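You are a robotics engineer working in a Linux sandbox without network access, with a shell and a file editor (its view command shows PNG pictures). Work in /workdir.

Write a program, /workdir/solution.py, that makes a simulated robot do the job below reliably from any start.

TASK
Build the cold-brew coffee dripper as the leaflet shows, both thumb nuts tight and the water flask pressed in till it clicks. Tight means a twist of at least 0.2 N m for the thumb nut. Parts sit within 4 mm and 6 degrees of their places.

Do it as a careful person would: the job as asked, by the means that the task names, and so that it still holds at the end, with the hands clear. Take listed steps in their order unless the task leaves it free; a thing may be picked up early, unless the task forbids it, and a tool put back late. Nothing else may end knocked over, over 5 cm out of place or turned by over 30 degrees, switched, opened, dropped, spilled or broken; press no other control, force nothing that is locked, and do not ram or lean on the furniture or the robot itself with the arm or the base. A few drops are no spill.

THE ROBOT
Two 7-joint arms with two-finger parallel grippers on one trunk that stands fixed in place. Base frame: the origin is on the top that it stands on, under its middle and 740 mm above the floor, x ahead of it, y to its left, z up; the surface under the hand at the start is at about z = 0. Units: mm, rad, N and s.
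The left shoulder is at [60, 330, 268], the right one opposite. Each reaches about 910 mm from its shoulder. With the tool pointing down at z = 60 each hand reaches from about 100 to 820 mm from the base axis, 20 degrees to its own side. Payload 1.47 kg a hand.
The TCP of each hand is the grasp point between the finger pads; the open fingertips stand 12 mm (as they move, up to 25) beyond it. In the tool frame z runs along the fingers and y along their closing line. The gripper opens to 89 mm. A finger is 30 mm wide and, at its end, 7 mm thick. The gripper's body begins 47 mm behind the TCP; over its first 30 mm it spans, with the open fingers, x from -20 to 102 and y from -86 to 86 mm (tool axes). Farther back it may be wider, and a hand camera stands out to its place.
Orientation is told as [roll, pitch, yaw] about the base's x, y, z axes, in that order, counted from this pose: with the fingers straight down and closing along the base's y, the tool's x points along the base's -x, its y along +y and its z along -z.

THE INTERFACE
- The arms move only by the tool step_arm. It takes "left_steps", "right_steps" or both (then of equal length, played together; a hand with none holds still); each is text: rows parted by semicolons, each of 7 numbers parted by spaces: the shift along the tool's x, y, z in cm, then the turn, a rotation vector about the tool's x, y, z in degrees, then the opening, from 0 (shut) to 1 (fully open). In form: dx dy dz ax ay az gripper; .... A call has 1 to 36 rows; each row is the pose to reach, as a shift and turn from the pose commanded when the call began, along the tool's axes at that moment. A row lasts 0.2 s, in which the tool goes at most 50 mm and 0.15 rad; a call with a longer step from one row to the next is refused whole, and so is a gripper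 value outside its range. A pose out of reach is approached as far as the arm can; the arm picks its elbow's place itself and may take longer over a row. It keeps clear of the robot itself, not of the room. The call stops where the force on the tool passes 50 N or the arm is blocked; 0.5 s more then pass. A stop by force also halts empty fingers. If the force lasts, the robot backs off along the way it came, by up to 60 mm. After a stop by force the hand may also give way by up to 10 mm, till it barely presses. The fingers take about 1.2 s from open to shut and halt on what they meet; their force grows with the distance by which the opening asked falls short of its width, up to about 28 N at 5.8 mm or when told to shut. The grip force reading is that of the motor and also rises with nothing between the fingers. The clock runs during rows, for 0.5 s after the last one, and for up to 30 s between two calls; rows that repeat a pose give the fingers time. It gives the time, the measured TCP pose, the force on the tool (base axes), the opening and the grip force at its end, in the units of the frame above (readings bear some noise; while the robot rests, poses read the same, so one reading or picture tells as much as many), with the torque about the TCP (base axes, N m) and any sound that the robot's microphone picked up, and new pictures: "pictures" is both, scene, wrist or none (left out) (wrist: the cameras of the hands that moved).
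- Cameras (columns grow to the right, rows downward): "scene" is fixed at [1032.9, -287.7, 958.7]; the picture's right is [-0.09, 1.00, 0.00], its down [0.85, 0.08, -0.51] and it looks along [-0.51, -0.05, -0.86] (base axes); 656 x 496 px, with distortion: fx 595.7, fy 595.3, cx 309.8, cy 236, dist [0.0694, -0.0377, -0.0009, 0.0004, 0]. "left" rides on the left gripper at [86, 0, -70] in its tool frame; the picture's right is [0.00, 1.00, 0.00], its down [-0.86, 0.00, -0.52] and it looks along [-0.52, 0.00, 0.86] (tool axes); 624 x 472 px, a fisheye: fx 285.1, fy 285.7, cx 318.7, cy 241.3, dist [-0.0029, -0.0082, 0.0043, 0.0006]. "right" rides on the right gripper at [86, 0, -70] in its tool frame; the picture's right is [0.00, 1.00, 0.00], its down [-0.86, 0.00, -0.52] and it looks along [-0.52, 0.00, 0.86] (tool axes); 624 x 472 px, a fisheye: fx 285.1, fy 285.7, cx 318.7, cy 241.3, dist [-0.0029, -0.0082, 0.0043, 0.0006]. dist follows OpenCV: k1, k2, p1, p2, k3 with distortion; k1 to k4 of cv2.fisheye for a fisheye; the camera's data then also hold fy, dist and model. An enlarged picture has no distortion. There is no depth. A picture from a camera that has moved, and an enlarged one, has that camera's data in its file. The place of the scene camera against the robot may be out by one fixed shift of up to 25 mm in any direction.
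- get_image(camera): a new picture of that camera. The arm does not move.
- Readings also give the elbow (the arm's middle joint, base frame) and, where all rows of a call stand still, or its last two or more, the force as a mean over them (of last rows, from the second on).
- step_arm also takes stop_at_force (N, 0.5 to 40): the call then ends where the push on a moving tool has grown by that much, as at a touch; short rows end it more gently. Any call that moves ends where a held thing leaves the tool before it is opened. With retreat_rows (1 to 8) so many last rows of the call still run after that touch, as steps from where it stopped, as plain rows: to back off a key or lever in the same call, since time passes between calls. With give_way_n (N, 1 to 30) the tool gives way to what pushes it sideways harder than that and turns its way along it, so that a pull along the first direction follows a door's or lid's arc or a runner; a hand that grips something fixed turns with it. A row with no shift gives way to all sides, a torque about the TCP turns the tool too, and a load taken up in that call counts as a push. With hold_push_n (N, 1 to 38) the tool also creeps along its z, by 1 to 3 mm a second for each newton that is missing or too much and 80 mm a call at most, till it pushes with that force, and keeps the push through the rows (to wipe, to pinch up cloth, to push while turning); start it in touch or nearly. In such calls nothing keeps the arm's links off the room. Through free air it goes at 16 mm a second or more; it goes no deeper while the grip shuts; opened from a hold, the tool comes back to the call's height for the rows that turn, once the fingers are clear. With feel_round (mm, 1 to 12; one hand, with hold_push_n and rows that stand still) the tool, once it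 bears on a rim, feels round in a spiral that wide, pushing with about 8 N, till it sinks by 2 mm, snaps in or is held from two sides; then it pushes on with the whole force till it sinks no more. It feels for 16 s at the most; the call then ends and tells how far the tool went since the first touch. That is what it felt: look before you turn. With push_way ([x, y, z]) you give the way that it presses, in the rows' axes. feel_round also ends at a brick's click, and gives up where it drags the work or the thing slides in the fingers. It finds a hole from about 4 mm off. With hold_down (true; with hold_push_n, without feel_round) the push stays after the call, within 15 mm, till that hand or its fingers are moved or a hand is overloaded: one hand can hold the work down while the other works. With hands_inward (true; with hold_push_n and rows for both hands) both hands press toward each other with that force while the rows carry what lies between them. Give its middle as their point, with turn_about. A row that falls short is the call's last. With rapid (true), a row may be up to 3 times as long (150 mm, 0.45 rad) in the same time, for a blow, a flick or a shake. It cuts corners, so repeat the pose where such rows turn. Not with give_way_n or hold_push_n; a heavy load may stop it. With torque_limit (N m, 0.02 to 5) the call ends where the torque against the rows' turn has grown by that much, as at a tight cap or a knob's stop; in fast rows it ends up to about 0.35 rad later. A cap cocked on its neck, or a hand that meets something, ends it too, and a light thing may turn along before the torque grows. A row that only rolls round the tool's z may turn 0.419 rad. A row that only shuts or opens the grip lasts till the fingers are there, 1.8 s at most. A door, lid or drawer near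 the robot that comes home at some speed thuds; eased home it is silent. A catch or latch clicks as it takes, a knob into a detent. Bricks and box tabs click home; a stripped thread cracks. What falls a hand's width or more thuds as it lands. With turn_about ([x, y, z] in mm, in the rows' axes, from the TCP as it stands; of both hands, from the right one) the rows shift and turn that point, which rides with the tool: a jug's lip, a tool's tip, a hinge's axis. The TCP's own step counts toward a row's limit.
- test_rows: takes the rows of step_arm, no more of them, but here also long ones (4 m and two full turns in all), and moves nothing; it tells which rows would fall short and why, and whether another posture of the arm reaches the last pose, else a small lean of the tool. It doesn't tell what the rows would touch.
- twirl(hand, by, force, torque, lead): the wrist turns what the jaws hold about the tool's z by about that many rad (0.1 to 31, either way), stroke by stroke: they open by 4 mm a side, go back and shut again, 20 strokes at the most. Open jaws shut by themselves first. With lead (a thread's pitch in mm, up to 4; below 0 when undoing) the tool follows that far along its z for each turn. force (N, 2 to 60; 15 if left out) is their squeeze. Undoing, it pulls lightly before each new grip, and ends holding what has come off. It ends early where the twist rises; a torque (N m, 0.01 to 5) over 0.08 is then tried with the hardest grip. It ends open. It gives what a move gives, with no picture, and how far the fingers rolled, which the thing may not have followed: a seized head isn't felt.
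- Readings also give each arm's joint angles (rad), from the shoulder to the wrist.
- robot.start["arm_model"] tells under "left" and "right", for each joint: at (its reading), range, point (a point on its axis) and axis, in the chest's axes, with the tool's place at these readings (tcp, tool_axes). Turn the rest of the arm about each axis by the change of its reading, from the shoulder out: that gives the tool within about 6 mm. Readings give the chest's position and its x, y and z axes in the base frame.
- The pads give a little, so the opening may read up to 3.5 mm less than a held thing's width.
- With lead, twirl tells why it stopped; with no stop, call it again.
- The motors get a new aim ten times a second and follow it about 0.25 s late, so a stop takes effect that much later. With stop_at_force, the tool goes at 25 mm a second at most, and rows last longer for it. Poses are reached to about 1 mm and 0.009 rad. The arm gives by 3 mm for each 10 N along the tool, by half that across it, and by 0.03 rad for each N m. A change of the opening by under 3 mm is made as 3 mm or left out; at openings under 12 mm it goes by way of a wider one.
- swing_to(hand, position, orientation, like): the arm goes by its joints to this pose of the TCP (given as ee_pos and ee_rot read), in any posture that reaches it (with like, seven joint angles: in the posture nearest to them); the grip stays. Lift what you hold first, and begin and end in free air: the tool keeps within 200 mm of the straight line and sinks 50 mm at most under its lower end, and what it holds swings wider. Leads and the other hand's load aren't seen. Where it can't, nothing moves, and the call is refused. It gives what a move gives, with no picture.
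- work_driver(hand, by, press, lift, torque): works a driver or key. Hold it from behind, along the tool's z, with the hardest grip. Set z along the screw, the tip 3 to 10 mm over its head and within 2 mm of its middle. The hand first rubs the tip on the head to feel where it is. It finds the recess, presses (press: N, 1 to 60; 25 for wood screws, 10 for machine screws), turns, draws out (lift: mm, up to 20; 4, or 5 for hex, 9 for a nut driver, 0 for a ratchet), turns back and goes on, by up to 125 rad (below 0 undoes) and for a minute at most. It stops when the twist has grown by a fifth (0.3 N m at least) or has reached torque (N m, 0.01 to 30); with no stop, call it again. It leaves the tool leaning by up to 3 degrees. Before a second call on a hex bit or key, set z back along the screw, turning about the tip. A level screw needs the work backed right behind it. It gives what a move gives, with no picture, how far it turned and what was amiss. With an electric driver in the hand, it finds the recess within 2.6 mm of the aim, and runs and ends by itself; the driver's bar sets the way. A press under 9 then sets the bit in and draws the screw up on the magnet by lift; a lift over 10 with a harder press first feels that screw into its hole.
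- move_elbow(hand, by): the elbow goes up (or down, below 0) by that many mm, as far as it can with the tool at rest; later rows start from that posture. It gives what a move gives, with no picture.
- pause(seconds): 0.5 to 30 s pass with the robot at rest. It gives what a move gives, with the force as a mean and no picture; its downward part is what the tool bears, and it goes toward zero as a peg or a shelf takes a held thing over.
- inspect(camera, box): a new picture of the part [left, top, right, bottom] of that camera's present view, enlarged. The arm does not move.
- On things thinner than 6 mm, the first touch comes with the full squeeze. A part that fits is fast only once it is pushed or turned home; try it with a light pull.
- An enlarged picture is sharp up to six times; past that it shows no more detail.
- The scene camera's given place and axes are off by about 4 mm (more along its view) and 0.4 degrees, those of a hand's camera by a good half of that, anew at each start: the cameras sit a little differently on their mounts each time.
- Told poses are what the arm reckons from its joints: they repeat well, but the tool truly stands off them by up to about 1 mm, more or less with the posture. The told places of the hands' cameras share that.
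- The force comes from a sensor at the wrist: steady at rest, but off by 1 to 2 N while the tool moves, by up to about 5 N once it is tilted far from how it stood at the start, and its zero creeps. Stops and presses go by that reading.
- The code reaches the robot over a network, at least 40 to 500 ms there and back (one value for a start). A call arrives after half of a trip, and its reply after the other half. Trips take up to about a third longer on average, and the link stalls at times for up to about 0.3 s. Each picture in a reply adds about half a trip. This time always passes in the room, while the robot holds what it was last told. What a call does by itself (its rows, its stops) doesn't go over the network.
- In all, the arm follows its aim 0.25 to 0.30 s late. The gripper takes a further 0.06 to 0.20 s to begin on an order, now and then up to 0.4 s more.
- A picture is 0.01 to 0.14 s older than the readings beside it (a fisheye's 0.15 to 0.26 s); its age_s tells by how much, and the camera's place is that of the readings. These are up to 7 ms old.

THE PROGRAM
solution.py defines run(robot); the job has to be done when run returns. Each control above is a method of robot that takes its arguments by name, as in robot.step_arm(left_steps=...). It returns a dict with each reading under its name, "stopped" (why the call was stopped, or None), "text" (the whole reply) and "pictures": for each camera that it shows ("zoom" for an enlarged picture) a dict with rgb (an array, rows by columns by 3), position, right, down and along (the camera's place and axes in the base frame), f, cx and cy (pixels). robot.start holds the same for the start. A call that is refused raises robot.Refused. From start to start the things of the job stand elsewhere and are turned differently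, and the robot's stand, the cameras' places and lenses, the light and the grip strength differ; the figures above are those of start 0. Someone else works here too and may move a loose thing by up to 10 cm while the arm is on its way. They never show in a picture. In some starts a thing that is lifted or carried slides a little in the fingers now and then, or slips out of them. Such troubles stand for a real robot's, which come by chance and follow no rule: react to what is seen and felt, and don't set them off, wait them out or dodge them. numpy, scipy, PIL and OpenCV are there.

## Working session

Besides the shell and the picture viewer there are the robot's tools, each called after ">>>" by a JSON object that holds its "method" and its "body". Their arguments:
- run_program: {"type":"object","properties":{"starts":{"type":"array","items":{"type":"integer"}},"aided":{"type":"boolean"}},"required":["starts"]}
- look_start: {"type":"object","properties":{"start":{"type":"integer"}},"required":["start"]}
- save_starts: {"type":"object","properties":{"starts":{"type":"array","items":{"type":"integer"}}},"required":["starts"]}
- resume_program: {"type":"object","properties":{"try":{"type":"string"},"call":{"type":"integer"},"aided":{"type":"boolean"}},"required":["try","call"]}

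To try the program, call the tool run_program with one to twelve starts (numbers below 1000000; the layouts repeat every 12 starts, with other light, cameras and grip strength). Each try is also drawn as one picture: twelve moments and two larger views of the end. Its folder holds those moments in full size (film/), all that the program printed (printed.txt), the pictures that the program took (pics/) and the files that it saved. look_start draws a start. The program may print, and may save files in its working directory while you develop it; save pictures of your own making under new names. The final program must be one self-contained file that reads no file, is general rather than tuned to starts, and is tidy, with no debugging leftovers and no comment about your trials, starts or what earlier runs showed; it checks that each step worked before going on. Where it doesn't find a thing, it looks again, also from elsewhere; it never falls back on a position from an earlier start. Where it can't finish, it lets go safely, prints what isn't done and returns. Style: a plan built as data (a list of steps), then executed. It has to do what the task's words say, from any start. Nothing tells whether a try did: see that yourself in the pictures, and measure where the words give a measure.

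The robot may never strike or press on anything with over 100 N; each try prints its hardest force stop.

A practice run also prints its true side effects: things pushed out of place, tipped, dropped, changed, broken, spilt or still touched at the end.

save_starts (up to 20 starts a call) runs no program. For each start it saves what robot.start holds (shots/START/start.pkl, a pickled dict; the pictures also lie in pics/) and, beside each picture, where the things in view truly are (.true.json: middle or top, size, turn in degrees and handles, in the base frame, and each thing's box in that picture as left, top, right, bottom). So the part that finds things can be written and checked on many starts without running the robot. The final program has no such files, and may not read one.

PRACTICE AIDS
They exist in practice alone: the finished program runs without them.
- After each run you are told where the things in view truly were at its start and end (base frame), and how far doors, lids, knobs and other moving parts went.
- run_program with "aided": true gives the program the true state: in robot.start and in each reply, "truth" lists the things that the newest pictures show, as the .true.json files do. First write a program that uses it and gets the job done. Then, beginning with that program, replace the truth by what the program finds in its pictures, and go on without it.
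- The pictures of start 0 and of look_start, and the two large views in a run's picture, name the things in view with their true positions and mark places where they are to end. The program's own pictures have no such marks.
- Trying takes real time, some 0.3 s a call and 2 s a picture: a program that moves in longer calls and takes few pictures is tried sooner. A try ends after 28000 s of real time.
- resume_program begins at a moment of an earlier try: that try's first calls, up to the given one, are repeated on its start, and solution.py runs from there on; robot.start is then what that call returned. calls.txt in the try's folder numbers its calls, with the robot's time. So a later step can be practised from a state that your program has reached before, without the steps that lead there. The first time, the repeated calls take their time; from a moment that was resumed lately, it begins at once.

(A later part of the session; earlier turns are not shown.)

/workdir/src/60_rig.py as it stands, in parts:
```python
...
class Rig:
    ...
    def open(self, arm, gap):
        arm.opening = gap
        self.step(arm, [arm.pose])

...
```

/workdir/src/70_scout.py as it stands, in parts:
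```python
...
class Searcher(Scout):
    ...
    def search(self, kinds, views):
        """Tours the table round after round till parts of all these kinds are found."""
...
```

```bash
cd /workdir && cp solution.py dev/solution_030.py && awk '/===== set in the carafe/,/===== set in the wide/' runs/030_start101/log.txt | grep -v swing_to | cut -c1-200 | head -150
```

```text
===== set in the carafe
RELAY
   [215] t500 step_arm r {'right_steps': 1} -> [457.6, -270.3, 153.4] F[0.5, -0.2, -0.5] g83.5  
  fit#37 track carafe | 0.74 p1.2 [-0.1 -0.7 -0.5] [ 0.9 -0.7  1.1]
   [220] t508 step_arm r {'right_steps': 3, 'stop_at_force': 6} -> [214.9, -335.8, 75.6] F[0.4, 0.5, -0.3] g83.5  
  fit#38 track carafe | 0.78 p1.2 [0.2 0.1 0.3] [-0.5  0.4 -0.4]
   [223] t513 step_arm r {'right_steps': 9, 'stop_at_force': 6} -> [205.2, -329.1, 43.1] F[0.4, 0.5, 0.0] g83.5  
   [224] t515 step_arm r {'right_steps': 1} -> [204.9, -329.2, 43.1] F[0.3, 0.2, 0.2] g55.7  
   [225] t518 step_arm r {'right_steps': 5, 'stop_at_force': 15} -> [204.9, -328.6, 93.1] F[0.4, 0.5, -1.3] g55.7  
  fit#39 track_held carafe | 0.81 p0.3 [-0.1  0.   0.1] [-0.2 -0.3  0. ]
  fit#40 track_held carafe | 0.80 p0.3 [ 0.1  0.1 -0.1] [-0.3  0.1 -0. ]
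   [234] t538 step_arm r {'right_steps': 6, 'stop_at_force': 5} -> [195.8, -101.9, 64.4] F[0.3, 0.1, -0.9] g55.7  
   [235] t541 step_arm r {'right_steps': 15, 'stop_at_force': 5} -> [196.2, -101.5, 54.2] F[0.2, -0.1, 0.2] g55.7 stopped in row 15 (right hand): the force on the tool changed by as much as was asked 
   [236] t543 step_arm r {'right_steps': 1} -> [196.2, -101.6, 54.1] F[0.4, 0.1, -0.1] g83.5  
   [237] t546 step_arm r {'right_steps': 6, 'stop_at_force': 8} -> [195.3, -86.3, 112.1] F[0.2, 0.3, -0.2] g83.5  
  fit#41 track carafe | 0.77 p1.2 [-0.2  0.  -1. ] [-0.   0.3 -0.4]
  fit#42 track carafe | 0.81 p1.2 [ 0.8 -0.5 -0.2] [-0.  -0.3  0.1]
   [243] t555 step_arm r {'right_steps': 3, 'stop_at_force': 6} -> [162.3, -106.8, 75.6] F[0.2, 0.3, 0.0] g83.5  
  fit#43 track carafe | 0.81 p3 [0.8 0.3 0.5] [ 0.   2.1 -0.3]
   [246] t560 step_arm r {'right_steps': 9, 'stop_at_force': 6} -> [181.0, -105.2, 45.7] F[0.3, 0.2, -0.1] g83.5  
   [247] t562 step_arm r {'right_steps': 1} -> [180.9, -105.3, 45.8] F[0.3, 0.2, 0.1] g58.0  
   [248] t564 step_arm r {'right_steps': 5, 'stop_at_force': 15} -> [181.0, -105.7, 95.6] F[0.2, 0.3, -1.3] g58.0  
  fit#44 track_held carafe | 0.69 p1.2 [-0.4  0.2 -0.6] [-0.2 -2.1 -0. ]
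  fit#45 track_held carafe | 0.65 p3 [ 3.8 -0.5  0.3] [ 0.1 -3.7 -0. ]
  fit#46 track_dripper plinth | 0.88 p1.2 [-0.4 -0.3 -0.5] [ 0.3 -0.1  0. ]
   miss [   3.75    3.42 -121.49] h 140.49 turn 3.74
   [259] t586 step_arm r {'right_steps': 25, 'stop_at_force': 5} -> [359.4, -261.4, 100.0] F[0.6, -0.2, -1.1] g57.5  
  fit#47 track_held carafe | 0.69 p0.3 [-0.1  0.   0.4] [-0.2  0.2  0. ]
  fit#48 track_dripper plinth | 0.87 p0.5 [0.5 0.1 0.7] [-0.2  0.2  0. ]
   miss [ 0.5   0.13 -9.9 ] h 18.90 turn 0.29
   [262] t590 step_arm r {'right_steps': 2, 'stop_at_force': 5} -> [361.0, -260.9, 90.8] F[0.8, -0.2, -1.2] g57.5  
  fit#49 track_held carafe | 0.65 p0.3 [-0.   0.1  0. ] [-0.6 -0.3 -0. ]
  fit#50 track_dripper plinth | 0.84 p0.2 [ 0.2 -0.1  0.1] [-0. -0. -0.]
   miss [-0.17 -0.26 -2.07] h 9.07 turn 0.69
   [265] t594 step_arm r {'right_steps': 1, 'stop_at_force': 5} -> [360.1, -261.0, 88.3] F[0.7, -0.1, -1.0] g57.5  
   [266] t596 step_arm r {'right_steps': 14, 'stop_at_force': 5} -> [360.4, -261.0, 86.0] F[0.4, -0.1, 0.2] g57.5 stopped in row 7 (right hand): the force on the tool changed by as much as was asked 
   stop at 4.47 [ 0.4 -0.1  0.2]
   [267] t613 step_arm r {'right_steps': 2, 'hold_push_n': 10, 'feel_round': 3} -> [359.5, -258.2, 85.8] F[-2.1, -1.1, 7.0] g57.5  ['the right tool went since the first touch: [-1.3, 2.7, -0.2]']
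   [268] t615 step_arm r {'right_steps': 12, 'stop_at_force': 5} -> [360.3, -257.9, 85.9] F[0.6, -0.4, 0.4] g57.5 stopped in row 4 (right hand): the force on the tool changed by as much as was asked 
  fit#51 track_held carafe | 0.66 p0.3 [ 0.   0.1 -0. ] [0.3 0.2 0. ]
   stop at 4.45 [ 0.2 -0.7  0.5]
   [271] t635 step_arm r {'right_steps': 2, 'hold_push_n': 10, 'feel_round': 3} -> [358.9, -256.1, 86.0] F[-1.3, -3.5, 7.4] g57.5  ['the right tool went since the first touch: [-1.2, 2.0, 0.0]']
   [272] t636 step_arm r {'right_steps': 12, 'stop_at_force': 5} -> [359.5, -255.3, 86.2] F[0.5, -1.7, 0.5] g57.5 stopped in row 4 (right hand): the force on the tool changed by as much as was asked 
  fit#52 track_held carafe | 0.69 p0.3 [-0. -0. -0.] [ 0.1 -0.1  0. ]
   stop at 4.76 [ 1.7 -0.3  0.7]
   [275] t641 step_arm r {'right_steps': 6, 'stop_at_force': 25} -> [358.9, -254.3, 115.4] F[0.7, -0.2, -1.3] g57.5  
  fit#53 track_held carafe | 0.59 p0.3 [-0.1  0.5 -0.1] [ 0.4 -0.1 -0. ]
  fit#54 track_dripper plinth | 0.92 p1.2 [-0.4  0.2 -0.1] [ 0.1 -0.   0.1]
   miss [ -0.87   0.35 -61.08] h 80.08 turn 0.32
   [280] t650 step_arm r {'right_steps': 13, 'stop_at_force': 5} -> [358.9, -261.1, 100.1] F[0.7, -0.1, -1.2] g57.5  
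  fit#55 track_held carafe | 0.68 p3 [-5.3 -0.4 -2. ] [-0.  6. -0.]
  fit#56 track_dripper plinth | 0.86 p0.5 [ 0.2 -0.2  0.2] [-0.1  0.1 -0. ]
   [283] t655 step_arm r {'right_steps': 4, 'stop_at_force': 25} -> [359.8, -260.5, 117.9] F[0.9, -0.2, -1.3] g57.5  
  fit#57 track_held carafe | 0.65 p3 [7.1 0.4 2.1] [ 0.  -5.3  0. ]
  fit#58 track_dripper plinth | 0.89 p1.2 [-0.5 -0.  -0.6] [ 0.1 -0.1 -0. ]
SETBACK the carafe doesn't go in 
===== set in the carafe
   [287] t660 step_arm r {'right_steps': 1} -> [356.9, -263.6, 222.9] F[0.9, -0.2, -1.3] g57.5  
  fit#59 track_held carafe | 0.72 p0.3 [-0.2 -0.2  0.4] [-0.  -0.3  0. ]
   [295] t674 step_arm r {'right_steps': 6, 'stop_at_force': 5} -> [180.2, -105.3, 57.6] F[0.8, 0.1, -1.2] g57.5  
   [296] t677 step_arm r {'right_steps': 15, 'stop_at_force': 5} -> [180.3, -105.1, 49.3] F[0.9, -0.2, 0.4] g57.5 stopped in row 13 (right hand): the force on the tool changed by as much as was asked 
   [297] t679 step_arm r {'right_steps': 1} -> [180.3, -105.1, 49.2] F[0.6, 0.2, -0.5] g83.5  
   [298] t682 step_arm r {'right_steps': 6, 'stop_at_force': 8} -> [147.7, -104.7, 99.0] F[0.6, 0.2, -0.5] g83.5  
  fit#60 track carafe | 0.79 p3 [3.1 1.3 0.6] [0.  1.7 0.9]
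   [301] t687 step_arm r {'right_steps': 4, 'stop_at_force': 20} -> [147.1, -105.1, 139.5] F[0.6, 0.2, -0.6] g83.5  
   [302] t688 step_arm r {'right_steps': 1} -> [147.1, -105.2, 139.3] F[0.5, 0.0, -0.7] g88.8  
  fit#61 examine carafe | 0.65 p3 [ 0.9  1.8 -2.2] [ 0.1 -3.6  0.6]
   alikes [0.71 0.55]
  fit#62 examine carafe | 0.36 p3 [ 0.4 -0.1 -1.5] [ 0.  -0.2 -0.2]
   [310] t709 step_arm r {'right_steps': 1} -> [175.3, -103.5, 183.9] F[0.5, 0.0, -0.5] g83.5  
  fit#63 track carafe | 0.72 p1.2 [ 0.8 -1.9  0. ] [ 0.  -2.2 -1.2]
   [314] t721 step_arm r {'right_steps': 9, 'stop_at_force': 6} -> [163.0, -103.4, 75.9] F[0.7, 0.1, -0.8] g83.5  
  fit#64 track carafe | 0.78 p1.2 [-0.9 -0.1  1.1] [-0.   1.1  1. ]
   [317] t726 step_arm r {'right_steps': 9, 'stop_at_force': 6} -> [188.0, -104.3, 51.9] F[0.9, 0.1, -0.7] g83.5  
   [318] t728 step_arm r {'right_steps': 1} -> [187.9, -103.9, 52.1] F[0.7, 0.3, -0.6] g58.0  
   [319] t731 step_arm r {'right_steps': 5, 'stop_at_force': 15} -> [187.9, -104.8, 101.8] F[1.2, -0.2, -1.6] g58.0  
  fit#65 track_held carafe | 0.76 p1.2 [ 2.6 -0.3 -0. ] [-0.7 -4.4 -0. ]
  fit#66 track_held carafe | 0.81 p7 [-4.5  0.5  1.9] [ 0.5 -2.2 -0. ]
  fit#67 track_dripper plinth | 0.93 p1.2 [ 0.2 -0.1  0.6] [-0.1  0.1  0. ]
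  fit#68 track_held carafe | 0.78 p3 [ 2.3  0.3 -0.9] [ 2.3 -1.6 -0. ]
  fit#69 track_dripper plinth | 0.86 p1.2 [-0.3  0.5 -0.6] [ 0.1 -0.1  0. ]
   miss [   0.86    3.43 -120.76] h 139.76 turn 2.79
   [332] t755 step_arm r {'right_steps': 25, 'stop_at_force': 5} -> [362.3, -257.6, 96.7] F[0.4, -0.3, -1.5] g57.5  
  fit#70 track_held carafe | 0.77 p3 [ 2.8 -0.4  0.3] [-0.9 -3.7 -0. ]
  fit#71 track_dripper plinth | 0.92 p0.5 [ 0.5 -0.4  0.7] [-0.1  0.1  0. ]
   [335] t759 step_arm r {'right_steps': 4, 'stop_at_force': 25} -> [362.6, -257.4, 112.7] F[0.8, -0.2, -1.4] g57.5  
  fit#72 track_held carafe | 0.80 p7 [-2.9  0.3 -0.2] [-0.2  4.7 -0. ]
  fit#73 track_dripper plinth | 0.89 p1.2 [-0.3  0.1 -0.5] [ 0.1 -0.  -0. ]
   miss [  -4.5    -3.2  -121.75] h 140.75 turn 4.78
   [339] t770 step_arm r {'right_steps': 25, 'stop_at_force': 5} -> [361.8, -257.3, 97.2] F[0.9, -0.1, -1.2] g57.5  
  fit#74 track_held carafe | 0.76 p0.3 [0.  0.5 0.1] [ 1.1 -0.4 -0. ]
  fit#75 track_dripper plinth | 0.92 p0.5 [ 0.5 -0.2  0.4] [-0.1  0.   0. ]
   miss [ 0.39  0.55 -9.39] h 18.39 turn 1.26
   [342] t774 step_arm r {'right_steps': 2, 'stop_at_force': 5} -> [362.1, -257.4, 87.8] F[1.0, -0.1, -1.2] g57.5  
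  fit#76 track_held carafe | 0.82 p0.3 [-0.  -0.1  0.1] [-0.1  0.2  0. ]
  fit#77 track_dripper plinth | 0.94 p0.2 [-0.2 -0.   0.1] [-0.  0.  0.]
   miss [ 0.15 -0.27 -2.1 ] h 9.10 turn 0.20
   [345] t776 step_arm r {'right_steps': 1, 'stop_at_force': 5} -> [362.3, -257.4, 85.3] F[0.8, -0.1, -1.4] g57.5  
   [346] t778 step_arm r {'right_steps': 14, 'stop_at_force': 5} -> [362.5, -257.6, 82.8] F[0.5, -0.2, 0.3] g57.5 stopped in row 6 (right hand): the force on the tool changed by as much as was asked 
   stop at 4.12 [ 0.5 -0.2  0.3]
   [347] t796 step_arm r {'right_steps': 2, 'hold_push_n': 10, 'feel_round': 3} -> [362.6, -260.4, 80.0] F[-1.9, -0.2, 5.6] g57.5  ['the right tool went since the first touch: [-0.4, -3.0, -2.8]']
   [348] t797 step_arm r {'right_steps': 9, 'stop_at_force': 5} -> [362.6, -260.2, 79.8] F[0.4, -0.4, 0.2] g57.5 stopped in row 4 (right hand): the force on the tool changed by as much as was asked 
  fit#78 track_held carafe | 0.74 p3 [-5.  -0.8 -0.6] [0.4 6.6 0. ]
   TIPPED
   [351] t802 step_arm r {'right_steps': 7, 'stop_at_force': 25} -> [362.1, -261.1, 113.0] F[0.9, -0.1, -1.5] g57.5  
SETBACK the carafe doesn't go in 
===== set in the carafe
   [352] t803 step_arm r {'right_steps': 1} -> [362.3, -261.1, 113.0] F[0.9, -0.1, -1.6] g57.5  
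   [353] t805 step_arm r {'right_steps': 2, 'stop_at_force': 20} -> [370.3, -252.2, 128.7] F[0.9, -0.2, -1.4] g57.5  
  fit#79 track_held carafe | 0.82 p7 [ 0.3 -0.5  2. ] [ -0.5 -12.6  -0. ]
   [357] t811 step_arm r {'right_steps': 6, 'stop_at_force': 5} -> [375.2, -39.1, 52.7] F[1.0, -0.1, -1.2] g57.5  
   [358] t813 step_arm r {'right_steps': 16, 'stop_at_force': 5} -> [375.4, -39.1, 48.9] F[0.8, -0.3, -0.2] g57.5 stopped in row 9 (right hand): the force on the tool changed by as much as was asked 
   [359] t814 step_arm r {'right_steps': 1} -> [375.4, -39.1, 48.9] F[0.9, -0.2, -0.5] g84.0  
   [360] t818 step_arm r {'right_steps': 6, 'stop_at_force': 8} -> [377.1, 2.3, 91.7] F[0.8, -0.2, -0.6] g84.0  
  fit#80 track carafe | 0.61 p3 [ 0.2  3.2 -2.6] [ 3.8 -0.1  0.3]
   [363] t822 step_arm r {'right_steps': 4, 'stop_at_force': 20} -> [377.1, 2.1, 132.3] F[0.8, -0.1, -0.8] g84.0  
   [364] t824 step_arm r {'right_steps': 1} -> [377.2, 2.1, 132.1] F[0.9, -0.2, -0.7] g88.8  
  fit#81 examine carafe | 0.86 p3 [-0.1 -0.8 -2.7] [-3.8  0.4  0. ]
   alikes [ 1.15 -1.16]
   [371] t837 step_arm r {'right_steps': 1} -> [335.2, -35.0, 192.5] F[0.6, -0.1, -0.6] g84.0  
  fit#82 track carafe | 0.80 p1.2 [-0.3 -0.6  0.9] [-0.6 -0.1  0. ]
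   [375] t843 step_arm r {'right_steps': 3, 'stop_at_force': 6} -> [375.2, -14.1, 77.2] F[0.9, -0.4, -0.5] g84.0  
  fit#83 track carafe | 0.84 p1.2 [0.2 0.7 0.3] [-0.6 -0.7  0. ]
   [378] t847 step_arm r {'right_steps': 9, 'stop_at_force': 6} -> [374.0, -38.9, 52.3] F[1.0, -0.4, -0.6] g84.0  
   [379] t850 step_arm r {'right_steps': 1} -> [374.0, -38.9, 52.3] F[1.2, -0.3, -0.5] g58.0  
   [380] t852 step_arm r {'right_steps': 5, 'stop_at_force': 15} -> [374.3, -39.0, 101.9] F[1.1, -0.6, -1.5] g58.0  
  fit#84 track_held carafe | 0.89 p0.3 [0.  0.1 0.3] [ 0.  -1.7  0. ]
  fit#85 track_held carafe | 0.75 p0.3 [ 0.1 -0.2 -0.2] [-0.  -0.4 -0. ]
  fit#86 track_dripper plinth | 0.85 p1.2 [-0.   0.6 -0.9] [ 0.1 -0.2 -0.1]
   miss [   0.03   -0.11 -121.05] h 140.05 turn 0.22
   [387] t867 step_arm r {'right_steps': 25, 'stop_at_force': 5} -> [356.7, -264.1, 105.2] F[0.8, -0.1, -1.2] g58.0  
  fit#87 track_held carafe | 0.85 p0.3 [ 0.   0.  -0.2] [-0.8 -1.   0. ]
  fit#88 track_dripper plinth | 0.93 p0.5 [ 0.  -0.5  0.4] [-0.1  0.1 -0. ]
   miss [  1.36   0.65 -10.36] h 19.36 turn 1.40
   [390] t870 step_arm r {'right_steps': 3, 'stop_at_force': 5} -> [357.3, -262.8, 94.5] F[0.8, -0.4, -1.2] g58.0  
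  fit#89 track_held carafe | 0.87 p0.3 [-0.1  0.1 -0.3] [-0.  -0.9 -0. ]
  fit#90 track_dripper plinth | 0.94 p0.2 [ 0.3 -0.   0.1] [-0.  0. -0.]
   miss [ 0.42 -0.36 -1.56] h 8.56 turn 1.09
   [393] t873 step_arm r {'right_steps': 1, 'stop_at_force': 5} -> [356.9, -264.0, 93.2] F[0.7, -0.2, -1.5] g58.0  
   [394] t875 step_arm r {'right_steps': 14, 'stop_at_force': 5} -> [357.0, -264.1, 89.0] F[0.8, -0.3, -0.2] g58.0 stopped in row 8 (right hand): the force on the tool changed by as much as was asked 
   stop at 2.66 [ 0.8 -0.3 -0.2]
   [395] t892 step_arm r {'right_steps': 2, 'hold_push_n': 10, 'feel_round': 3} -> [354.7, -263.5, 86.7] F[0.6, -0.5, 8.0] g57.5  ['the right tool went since the first touch: [-2.6, 0.5, -2.3]']
   [396] t894 step_arm r {'right_steps': 8, 'stop_at_force': 5} -> [354.3, -263.9, 86.9] F[2.9, 0.1, -0.3] g57.5 stopped in row 4 (right hand): the force on the tool changed by as much as was asked 
  fit#91 track_held carafe | 0.84 p0.3 [-0.1  0.1  0.7] [ 0.7 -0.1 -0. ]
   stop at 1.51 [ 3.9  0.  -0.7]
   [399] t897 step_arm r {'right_steps': 1} -> [353.5, -264.9, 86.5] F[0.7, -0.2, -0.6] g84.0  
   [400] t900 step_arm r {'right_steps': 6, 'stop_at_force': 8} -> [382.2, -235.8, 130.6] F[0.5, -0.4, -0.6] g84.0  
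  fit#92 track_dripper plinth | 0.91 p1.2 [-0.2  0.1  0.2] [-0.1  0.   0.1]
  fit#93 track carafe | 0.80 p1.2 [-0.2 -0.4 -1.3] [ 0.4 -0.9  0. ]
   seated? [-2.62 -1.08  0.  ] 0.03
```

```bash
cd /workdir/dev && cat fv.py && python3 fv.py 030_start101 3 44 45 49 53 55 57 && cat ../src/30_vision.py
```

```text
"""fv.py run cols idx... : overlay logged fits"""
from sv import *
BYNAME={k.name:k for k in globals().values() if isinstance(k,Kind)}
def mkview(w,arms=None):
    pic=dict(rgb=cv2.imdecode(w['png'],1),f=w['f'][0],fy=w['f'][1],cx=w['c'][0],cy=w['c'][1],model=w['model'],dist=w['dist'])
    blinds=[(b.shape,b.pose,3.0) for b in ROBOT]
    for s,(pose,q,gap) in (w.get('arms') or arms).items():
        blinds.append((hand(gap).shape,pose,1.2) if np.linalg.norm(pose[:3,3]-w['camera'][:3,3])<130 else (Shape(Balls(*whole_arm(s,q))),np.eye(4),15.))
    v=View(pic,w['camera'],blinds,w['grey']); v.cam=w.get('cam'); return v
def rundir(run): return glob.glob(f'/workdir/runs/{run}*')[0] if 'start' not in run else f'/workdir/runs/{run}'
def getfit(run,i,F={}):
    if run not in F: F[run]=L(rundir(run)+'/fits.pkl')
    e=F[run][i]
    return e,[mkview(w,e['arms']) for w in e['views']]
def overlay(v,items,spacing=2.5):
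    im=np.clip(v.rgb*1.3,0,255).astype('u1')
    for k,(s,p) in enumerate(items):
        pts,_=visible_edges(s,p,v,[(a,b,.5) for j,(a,b) in enumerate(items) if j!=k],spacing)
        for u in v.project(to_world(p,pts)): cv2.circle(im,tuple(int(round(a*16)) for a in u),14,[(255,0,0),(0,255,0),(0,255,255),(255,0,255)][k%4],-1,cv2.LINE_AA,4)
    return im
if __name__=='__main__':
    ims=[]; run=sys.argv[1]
    for i in sys.argv[3:]:
        if ':' in i: run,i=i.split(':')
        e,vs=getfit(run,int(i))
        for v in vs[:2]:
            im=overlay(v,[(BYNAME[n].shape,p) for n,p,*_ in e['items']])
            cv2.putText(im,f"{i} {e['tag']} "+' '.join('%.2f'%a for a in e['ag']),(4,20),0,.7,(255,255,0),2,cv2.LINE_AA); ims.append(im)
    tile(ims,int(sys.argv[2]),size=min(624,1800//int(sys.argv[2])))
# ---------------------------------------------------------------- pictures

TONES = np.log(np.arange(256, dtype=np.float32) + 20)
EDGE_SLOPE = 0.02       # change of tone per pixel at which an edge begins to count
EDGE_SWELL = 0.15       # how far (mm) all of a part's outline may seem moved outwards or inwards


def told_pose(picture):
    axes = np.array([picture["right"], picture["down"], picture["along"]]).T
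    return frame(picture["position"], Rotation.from_matrix(axes).as_matrix())


class View:
    """A picture with the pose of its camera (axes: right, down, along).

    Blinds are (shape, pose, margin) of what stood in the way; grey is the tone of the parts board in this camera.
    """

    def __init__(self, picture, camera, blinds=(), grey=None):
        self.rgb, self.camera, self.blinds, self.grey = picture["rgb"], camera, list(blinds), grey
        self.focal = np.array([picture["f"], picture.get("fy", picture["f"])])
        self.centre = np.array([picture["cx"], picture["cy"]])
        self.model, self.dist = picture.get("model"), picture.get("dist")

    @property
    def eye(self):
        return self.camera[:3, 3]

    def project(self, points):
        p = to_local(self.camera, points)
        off, depth = np.hypot(p[..., 0], p[..., 1]) + 1e-9, np.maximum(p[..., 2], 1e-3)
        if self.model == "fisheye":
            angle = np.arctan2(off, p[..., 2])
            scale = angle * np.polyval([*self.dist[::-1], 1], np.minimum(angle, 1.4) ** 2) / off
        elif self.model:
            scale = np.polyval([self.dist[1], self.dist[0], 1], np.minimum(off / depth, 1) ** 2) / depth
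        else:
            scale = 1 / depth
        return p[..., :2] * scale[..., None] * self.focal + self.centre

    def contains(self, pixels, border=3):
        size = np.array(self.rgb.shape[1::-1])
        inside = np.all((pixels > border) & (pixels < size - 1 - border), -1)
        if self.model == "fisheye":
            inside &= np.linalg.norm(pixels - self.centre, axis=-1) < 300 - border
        return inside

    def shows(self, points, others=()):
        """Which points lie in the picture, covered neither by the hand nor by other bodies."""
        seen = self.contains(self.project(points))
        for shape, pose, margin in [*self.blinds, *others]:
            if seen.any():
                seen[seen] = ~shape.hides(to_local(pose, points[seen]), to_local(pose, self.eye), margin)
        return seen

    def sample(self, image, pixels):
        flat = np.clip(pixels, -9, 9999).reshape(-1, 2).astype(np.float32)
        rows = np.resize(flat, (len(flat) // 1000 + 1, 1000, 2))
        values = cv2.remap(image, rows, None, cv2.INTER_LINEAR, borderMode=cv2.BORDER_REPLICATE)
        return values.reshape(-1, *image.shape[2:])[:len(flat)].reshape(pixels.shape[:-1] + image.shape[2:])

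    def smooth(self, sigma):
        return cv2.GaussianBlur(cv2.LUT(self.rgb, TONES), (0, 0), sigma)

    def cover(self, bodies):
        """A map of the pixels that the hulls of some bodies take."""
        mask = np.zeros(self.rgb.shape[:2], np.uint8)
        for body in bodies:
            pixels = self.project(to_world(body.pose, body.shape.skin(body.shape.reach / 8)))
            cv2.fillConvexPoly(mask, cv2.convexHull(np.clip(pixels, -2e3, 2e3).astype(np.int32)), 1)
        return cv2.dilate(mask, np.ones((5, 5)))

    def match_edges(self, points, tangents, reach):
        """Looks for an edge across each model edge, within reach (mm).

        Gives the direction in space in which each point would have to move, how far (mm),
        the size of a pixel there (mm) and how distinct the edge is (0 to 1).
        """
        rays = unit(points - self.eye)
        normals = unit(np.cross(tangents, rays))
        pixels = self.project(points)
        ahead = unit(self.project(points + 0.1 * tangents) - pixels)
        across = np.stack([-ahead[:, 1], ahead[:, 0]], 1)
        gain = np.sum((self.project(points + 0.1 * normals) - pixels) * across, 1) / 0.1
        gain = np.where(np.abs(gain) < 1e-3, 1e-3, gain)
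        span = max(2.5, reach * np.median(np.abs(gain)))
        stride = max(0.5, span / 14)
        steps = np.arange(-np.ceil(span / stride) - 3, np.ceil(span / stride) + 4) * stride
        image = self.smooth(0.8 if stride < 1 else 1.4 if stride < 2 else 2.4)
        grid = pixels[:, None] + steps[None, :, None] * across[:, None]
        strips = [self.sample(image, grid + k * max(1.5, stride) * ahead[:, None]) for k in (-2, -1, 0, 1, 2)]
        slopes = np.diff(np.mean(strips, 0), axis=1)
        slopes = np.linalg.norm(slopes[:, 1:] + slopes[:, :-1], axis=2) / (2 * stride) * max(1, stride)
        inner, offsets = slopes[:, 1:-1], steps[2:-2]
        peak = (inner >= slopes[:, :-2]) & (inner > slopes[:, 2:])
        distinct = inner ** 2 / (inner ** 2 + EDGE_SLOPE ** 2)
        best = np.argmax(peak * distinct * inner ** 0.25 * np.exp(-(offsets / span) ** 2), 1)
        row = np.arange(len(points))
        left, mid, right = (slopes[row, best + k] for k in range(3))
        found = offsets[best] + stride * np.clip((left - right) / (2 * (left + right - 2 * mid) - 1e-9), -0.5, 0.5)
        usable = peak[row, best] & (np.abs(np.sum(tangents * rays, 1)) < 0.97)
        return normals, found / gain, 1 / np.abs(gain), distinct[row, best] * usable


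def visible_edges(shape, pose, view, others, spacing):
    points, tangents = shape.edges(to_local(pose, view.eye), spacing)
    seen = view.shows(to_world(pose, points), others)
    return points[seen], tangents[seen]


def as_blinds(bodies):
    return [(body.shape, body.pose, 1.0) for body in bodies]


class Belief:
    """A pose to be fitted, and how far (mm, rad) it may be off along and about the axes of a pivot frame.

    A belief may ride on another one, which then stands for a motion of the room.
    """

    def __init__(self, pose, shift, twist, pivot=None, rides_on=None):
        self.pivot, self.rides_on = np.eye(4) if pivot is None else pivot, rides_on
        self.prior = self.centre = pose @ self.pivot
        self.stiffness = np.concatenate([np.broadcast_to(shift, 3), np.broadcast_to(twist, 3)]) ** -2.0

    @property
    def pose(self):
        own = self.centre @ inverse(self.pivot)
        return self.rides_on.pose @ own if self.rides_on else own

    @property
    def departure(self):
        change = inverse(self.prior) @ self.centre
        return np.concatenate([change[:3, 3], turn_vector(change[:3, :3])])

    def nudge(self, step):
        self.centre = self.centre @ frame(step[:3], turn(step[3:]))

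    def sway(self, points, normals):
        return sway(self.pose @ self.pivot, points, normals)


def sway(pose, points, normals):
    """How far points move along their normals as a frame shifts along and turns about its axes."""
    normals = normals @ pose[:3, :3]
    return np.hstack([normals, np.cross(to_local(pose, points), normals)])


def fit(items, views, others, reaches, slack=(), correction=None):
    """Moves the beliefs of (shape, belief) items till their edges lie on those of the views.

    Gives the share of their edges that agree. Slack is how far (mm) each view's camera may be off, and
    correction a belief about the mount that they share; the views are then corrected too.
    """
    plain = [view.camera for view in views]
    slips = [Belief(np.eye(4), play, 1e-4) for play in slack]
    beliefs = [*(belief for _, belief in items), *(belief.rides_on for _, belief in items), correction, *slips]
    beliefs = [belief for belief in dict.fromkeys(beliefs) if belief]
    stiffness = np.concatenate([*(belief.stiffness for belief in beliefs), np.full(len(items), EDGE_SWELL ** -2)])
    for reach in reaches:
        rows = []
        for (i, (shape, belief)), (k, view) in itertools.product(enumerate(items), enumerate(views)):
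            pose, cover = belief.pose, [*others, *((s, b.pose, 0.5) for s, b in items if b is not belief)]
            edges, tangents = visible_edges(shape, pose, view, cover, np.clip(shape.reach / 60, 1.2, 5))
            if len(edges) < 8:
                continue
            points = to_world(pose, edges)
            normals, offsets, pixel, distinct = view.match_edges(points, tangents @ pose[:3, :3].T, reach)
            sways = {b: b.sway(points, normals) for b in (belief, belief.rides_on) if b}
            sways.update({b: -sway(view.camera, points, normals) for b in (correction, *slips[k:k + 1])})
            swell = shape.distance(edges + normals @ pose[:3, :3]) - shape.distance(edges - normals @ pose[:3, :3])
            jacobian = np.hstack([*(sways.get(b, np.zeros((len(points), 6))) for b in beliefs),
                                  np.outer(np.clip(swell, -1, 1), np.arange(len(items)) == i)])
            trust = distinct * min(1, 150 / len(points)) / (0.1 ** 2 + (0.7 * pixel) ** 2)
            rows.append((jacobian, offsets, pixel, distinct, trust))
        if not rows:
            return 0.0
        jacobian, offsets, pixel, distinct, trust = (np.concatenate(column) for column in zip(*rows))
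        pull = stiffness * np.concatenate([*(belief.departure for belief in beliefs), np.zeros(len(items))])
        step = np.zeros(len(stiffness))
        for k in range(8):
            scale = np.maximum(np.hypot(0.5 * pixel, 0.12), reach / 2 * 0.8 ** k)
            weights = trust / (1 + ((offsets - jacobian @ step) / scale) ** 2) ** 2
            step = np.linalg.solve(jacobian.T @ (jacobian * weights[:, None]) + np.diag(stiffness),
                                   jacobian.T @ (weights * offsets) - pull)
        for belief, part in zip(beliefs, step[:-len(items)].reshape(-1, 6)):
            belief.nudge(part)
        for view, camera, slip in zip(views, plain, slips):
            view.camera = camera @ (correction.pose if correction else np.eye(4)) @ slip.pose
    return np.sum(distinct * (np.abs(offsets - jacobian @ step) < np.hypot(0.8 * pixel, 0.3))) / (len(pixel) + 10)


def best_fit(items_with, views, others, plays):
    """Fits items with more and more play (mm) till they agree well; gives the best agreement, and their poses.

    A play that comes again is tried from another first pose.
    """
    best, random = None, np.random.default_rng(0)
    for k, play in enumerate(plays):
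        items = items_with(play)
        if play in plays[:k]:
            belief = items[0][1].rides_on or items[0][1]
            belief.nudge(random.normal(0, 1.2, 6) / np.sqrt(belief.stiffness))
        wide = [reach for reach in (2.5 * play, 1.8 * play, 1.2 * play, 0.7 * play) if reach > 3]
        agreement = fit(items, [copy.copy(view) for view in views] if len(views) > 1 else views, others,
                        (*wide, 3, 2, 1.2, 0.8, 0.5), [0.3] * len(views) if len(views) > 1 else ())
        if not best or agreement > best[0] + 0.04:
            best = agreement, [belief.pose for _, belief in items]
            LOG.keep(items, play)  #DEV
        if agreement > 0.8:
            break
    LOG.fit(views, best[0])  #DEV
    return best
```

View /workdir/pics/m.png

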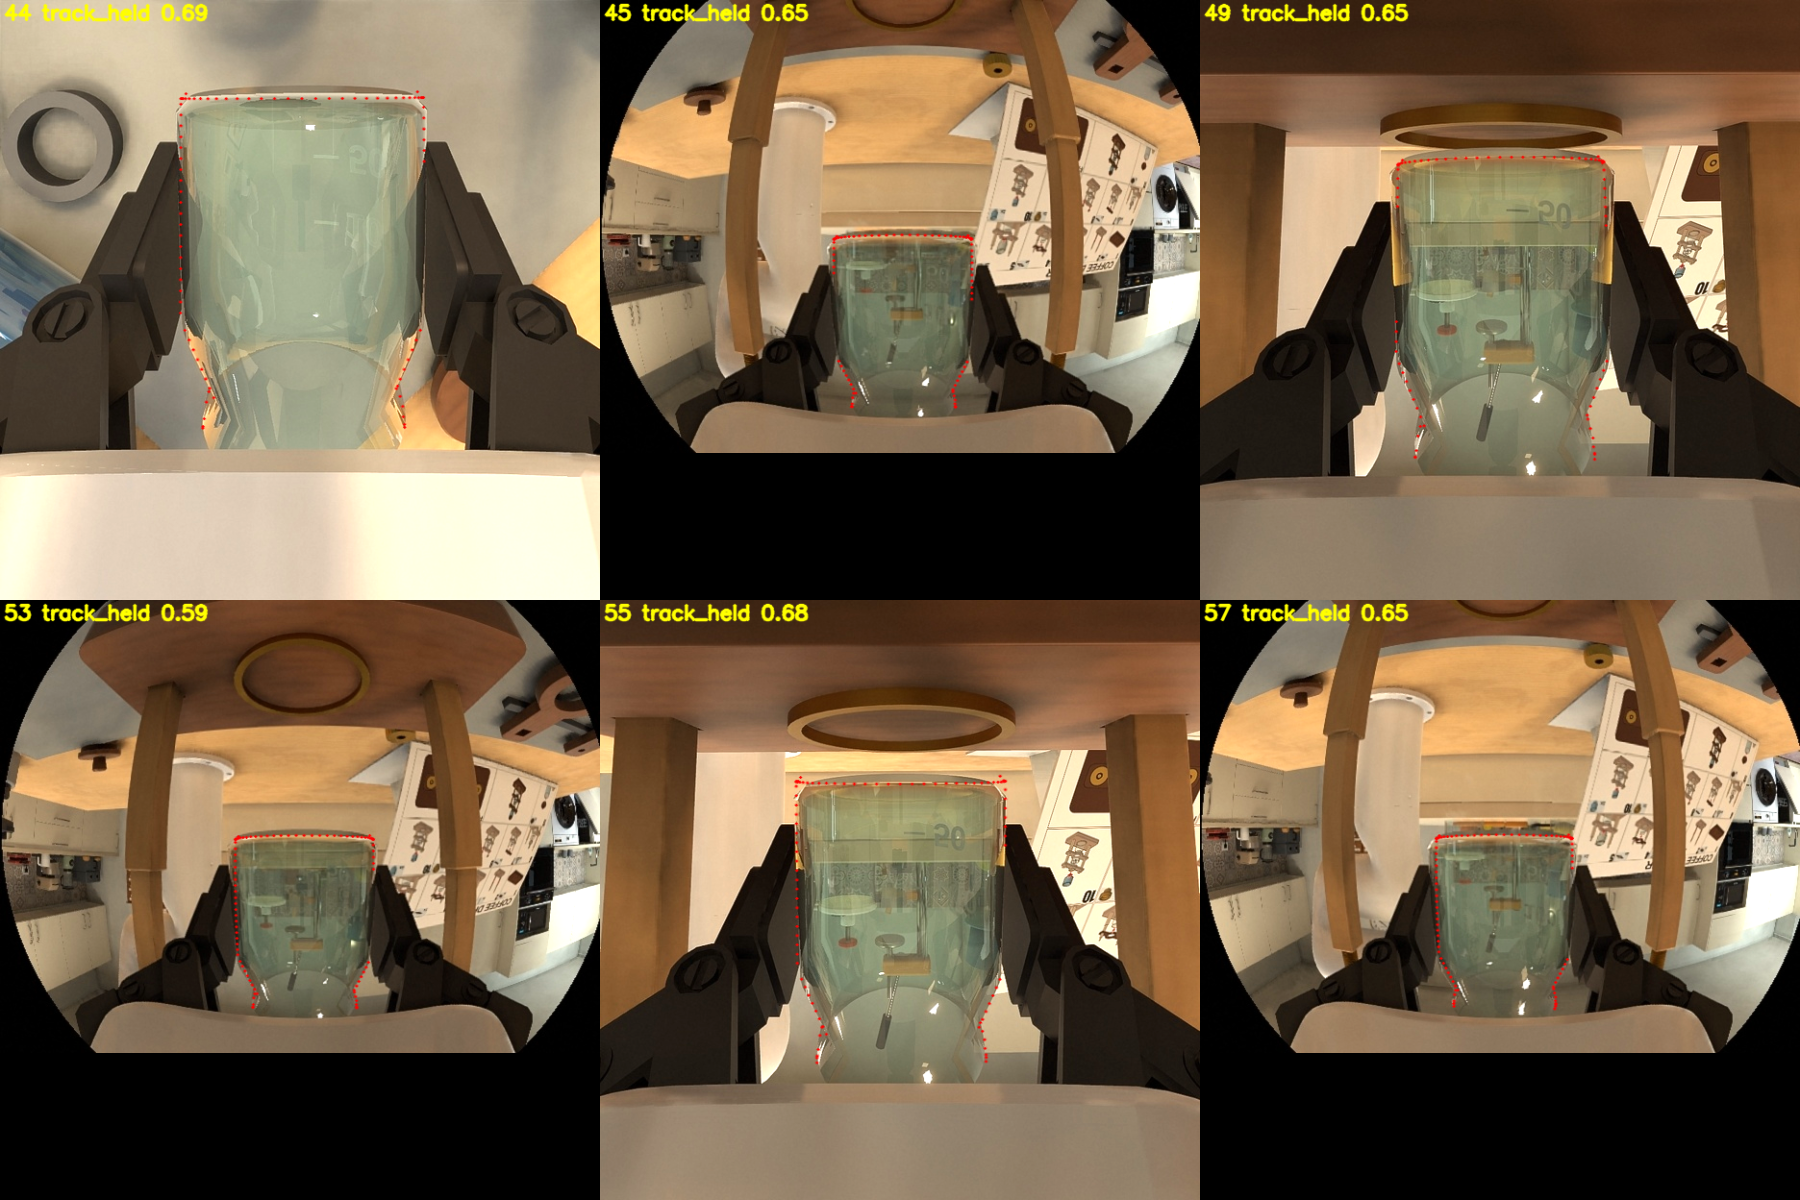

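```bash
cd /workdir && cat > dev/st4.py <<'EOF'
import glob,re,sys
part=sys.argv[1]
for d in sorted(sum((glob.glob(f'/workdir/runs/{r}_start*') for r in sys.argv[2:]),[])):
    t=open(d+'/log.txt').read()
    segs=re.findall(r'===== set in the '+part+r'.*?(?======|\Z)',t,re.S)
    s='\n'.join(segs); st=int(d.split('start')[1])
    ev=[]
    for l in s.splitlines():
        if 'stop at' in l: ev.append(l.split()[2])
        elif 'TIPPED' in l: ev.append('TIP')
        elif 'SETBACK' in l: ev.append('SB('+l[8:].strip()[-22:]+')')
        elif 'RELAY' in l: ev.append('R')
        elif 'seated' in l: ev.append('seat'+l.split('?')[1].strip())
        elif 'track_held' in l:
            m=re.search(r'p([\d.]+) \[(.*?)\] \[(.*?)\]',l)
            if m and float(m[1])>1: ev.append('j%.0f/%.0f'%(float(m[2].split()[0]),float(m[3].split()[1])))
    print(d[-12:].lstrip('/s'),'L',st%12,' '.join(ev)[:230])
EOF
python3 dev/st4.py carafe 026 027 029 030
```

```text
026_start40 L 4 j1/-7 j1/2 j-0/-3 j-1/2 2.08 0.05 seat[-0.48 -0.67  0.1 ] 0.12 seat[-0.85  0.11  0.05] 1.55
026_start43 L 7 j-1/-2 2.40 0.39 seat[ 1.   -1.12  0.09] 0.22 seat[ 0.86 -0.39 -0.03] 1.34
026_start44 L 8 j-1/-2 j-0/3 -0.13 seat[ 0.18  0.27 -0.04] 0.05 seat[0.24 1.05 0.09] 1.53
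026_start46 L 10 j-0/-5 j-0/2 2.29 0.19 seat[-1.53 -0.34  0.01] 0.06 seat[-1.43 -0.27  0.76] 0.16
026_start47 L 11 j1/-2 1.88 -0.12 seat[-1.8  -0.37  0.05] 0.16 seat[-0.61  2.58  0.42] 1.75
026_start53 L 5 R j-0/-1 j1/-3 1.21 -0.41 seat[-1.73 -0.05  0.26] 0.10 seat[-1.91 -0.24  0.52] 0.60
026_start62 L 2 j0/-4 1.88 0.67 seat[1.49 0.54 0.16] 0.13 seat[ 0.96 -0.28  0.07] 0.67
026_start69 L 9 j-0/-5 j0/-2 j-0/0 2.22 1.49 seat[ 0.95 -0.7   0.22] 0.13 seat[ 0.58 -1.33  0.64] 0.21
027_start49 L 1 j2/-4 j1/5 j-1/-3 5.36 3.32 3.20 seat[-1.59  0.49  3.11] 1.05 seat[-2.23 -0.18  0.61] 0.66
027_start51 L 3 j-1/-4 j1/-1 2.12 0.11 seat[-0.82  0.91  0.09] 0.05 seat[-1.31  1.05  0.26] 0.33
027_start54 L 6 j1/-3 j-1/-1 2.85 1.95 seat[-0.35  0.54  2.47] 0.71 seat[ 0.65  2.12 -0.21] 1.54
027_start56 L 8 j-2/0 j4/-1 5.62 3.25 1.26 seat[-2.37 -3.33  0.55] 3.88 seat[-1.15  0.66  0.91] 0.13
027_start60 L 0 j0/-5 j6/-2 j-1/2 j-0/2 1.65 0.04 seat[-3.38 -2.29  1.08] 0.59 seat[-1.6   1.34  0.02] 1.32
027_start65 L 5 R j1/-2 j0/0 j-1/-1 1.06 -0.26 seat[-0.98 -0.79  0.99] 2.27 seat[ 1.22  0.49 -0.31] 0.53
027_start74 L 2 1.45 -0.39 seat[ 1.01 -0.26  0.08] 0.12 seat[ 0.63 -0.87  0.18] 0.65
027_start81 L 9 j-0/-5 j-0/-2 2.91 2.29 seat[-0.45  1.49  0.24] 0.07 seat[-1.09  1.3   1.15] 0.45
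029_start84 L 0 j0/-3 3.07 1.48 seat[1.92 0.58 0.31] 0.05 seat[1.66 0.19 0.67] 0.25
029_start85 L 1 j0/-4 j5/-2 j-0/2 j-1/0 1.14 j-5/2 TIP j1/-3 2.57 j0/-3 1.90 seat[0.19 1.09 3.09] 0.70 seat[0.07 1.02 0.08] 0.49
029_start86 L 2 j0/-3 j0/-1 2.22 1.21 seat[-1.    0.11  0.1 ] 0.05 seat[-1.27  0.72 -0.21] 1.33
029_start87 L 3 j0/-2 1.69 -0.15 seat[ 0.06 -0.57  0.06] 0.04 seat[ 0.07 -0.86  0.15] 0.47
029_start88 L 4 j-0/-3 j2/-4 2.98 j-3/3 2.01 seat[-1.57 -1.74  2.46] 0.74 seat[-0.66  0.34  0.48] 1.98
029_start89 L 5 R j2/-4 2.45 j-0/-6 TIP j-1/3 j-2/-1 -0.44 seat[ 0.12 -1.05  0.63] 0.80 seat[-0.19  0.24  0.32] 0.38
029_start90 L 6 j0/-4 j0/-2 2.60 0.55 seat[-0.66  1.26  0.73] 1.93 seat[-0.67  2.38 -0.09] 1.64
029_start91 L 7 j0/-6 3.43 j-1/0 0.82 seat[ 0.3  -0.21  0.34] 0.24 seat[-0.18  0.18  0.49] 1.44
029_start92 L 8 1.66 1.04 seat[-0.35 -0.74  0.25] 0.20 seat[-0.68 -1.28  0.76] 0.34
029_start93 L 9 j0/-6 j1/-1 2.46 3.57 1.93 seat[ 1.08  0.05 -0.11] 0.13 seat[0.82 0.13 0.23] 0.14
029_start94 L 10 j1/-1 2.36 j-1/2 1.77 seat[-1.09  0.25  1.36] 0.25 seat[-1.39  0.4   0.81] 0.30
029_start95 L 11 j0/-4 1.91 j-1/-2 -0.70 seat[ 1.46 -0.05  0.07] 0.08 seat[ 1.44 -0.14  0.17] 0.28
030_start100 L 4 j2/-5 j1/-2 2.50 j-2/3 0.52 seat[0.75 1.09 0.11] 0.22 seat[ 0.42  0.39 -0.19] 0.93
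030_start101 L 5 R j-0/-2 j4/-4 4.47 4.45 4.76 j-5/6 j7/-5 SB(e carafe doesn't go in) j3/-4 j-4/-2 j2/-2 j3/-4 j-3/5 4.12 j-5/7 TIP SB(e carafe doesn't go in) j0/-13 2.66 1.51 seat[-2.62 -1.08  0.  ] 0.03 seat[-1.89  0.24  0.16] 1.37
030_start102 L 6 j1/-5 3.23 j-2/2 1.45 seat[-4.25 -5.39  0.01] 0.20 seat[-0.72 -0.8   0.4 ] 1.34
030_start103 L 7 1.61 1.00 seat[-1.2   1.02  0.08] 0.16 seat[-0.85  2.77 -0.14] 1.48
030_start104 L 8 j-0/-1 j-0/-2 1.29 j1/-1 1.37 seat[-2.02 -0.5   0.24] 0.19 seat[-1.52  0.31  0.14] 1.42
030_start105 L 9 j0/-6 j1/-2 3.07 j-1/0 2.70 seat[2.27 1.04 0.42] 0.09 seat[ 1.33 -0.34  0.82] 0.22
030_start106 L 10 j1/-5 j1/-2 2.44 j0/-0 2.26 seat[-2.26 -1.56 -0.01] 0.25 seat[-1.43  0.63 -0.04] 1.12
030_start93 L 9 j-1/-5 j-1/-2 j-1/-1 5.01 j3/1 3.17 3.09 seat[1.83 0.84 0.31] 0.04 seat[ 0.97 -0.29  0.01] 0.64
030_start96 L 0 j1/-4 2.62 j-2/3 0.90 seat[-0.04  1.    0.82] 2.09 seat[-0.2   1.69 -0.  ] 1.85
030_start97 L 1 j-1/-2 j8/-4 j-1/7 j-1/2 j-5/-7 SB(e carafe doesn't go in) j0/-6 j1/-3 3.13 j-1/2 2.65 seat[1.34 2.06 0.44] 0.11 seat[0.64 1.45 0.55] 0.22
030_start98 L 2 j-1/-2 2.40 0.78 seat[-2.26  0.01 -0.13] 0.11 seat[-1.84  1.05  0.13] 1.26
030_start99 L 3 j3/-5 j-1/2 2.36 2.46 seat[-1.4  -0.47  0.31] 0.12 seat[-1.68  0.73  0.85] 0.33
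```

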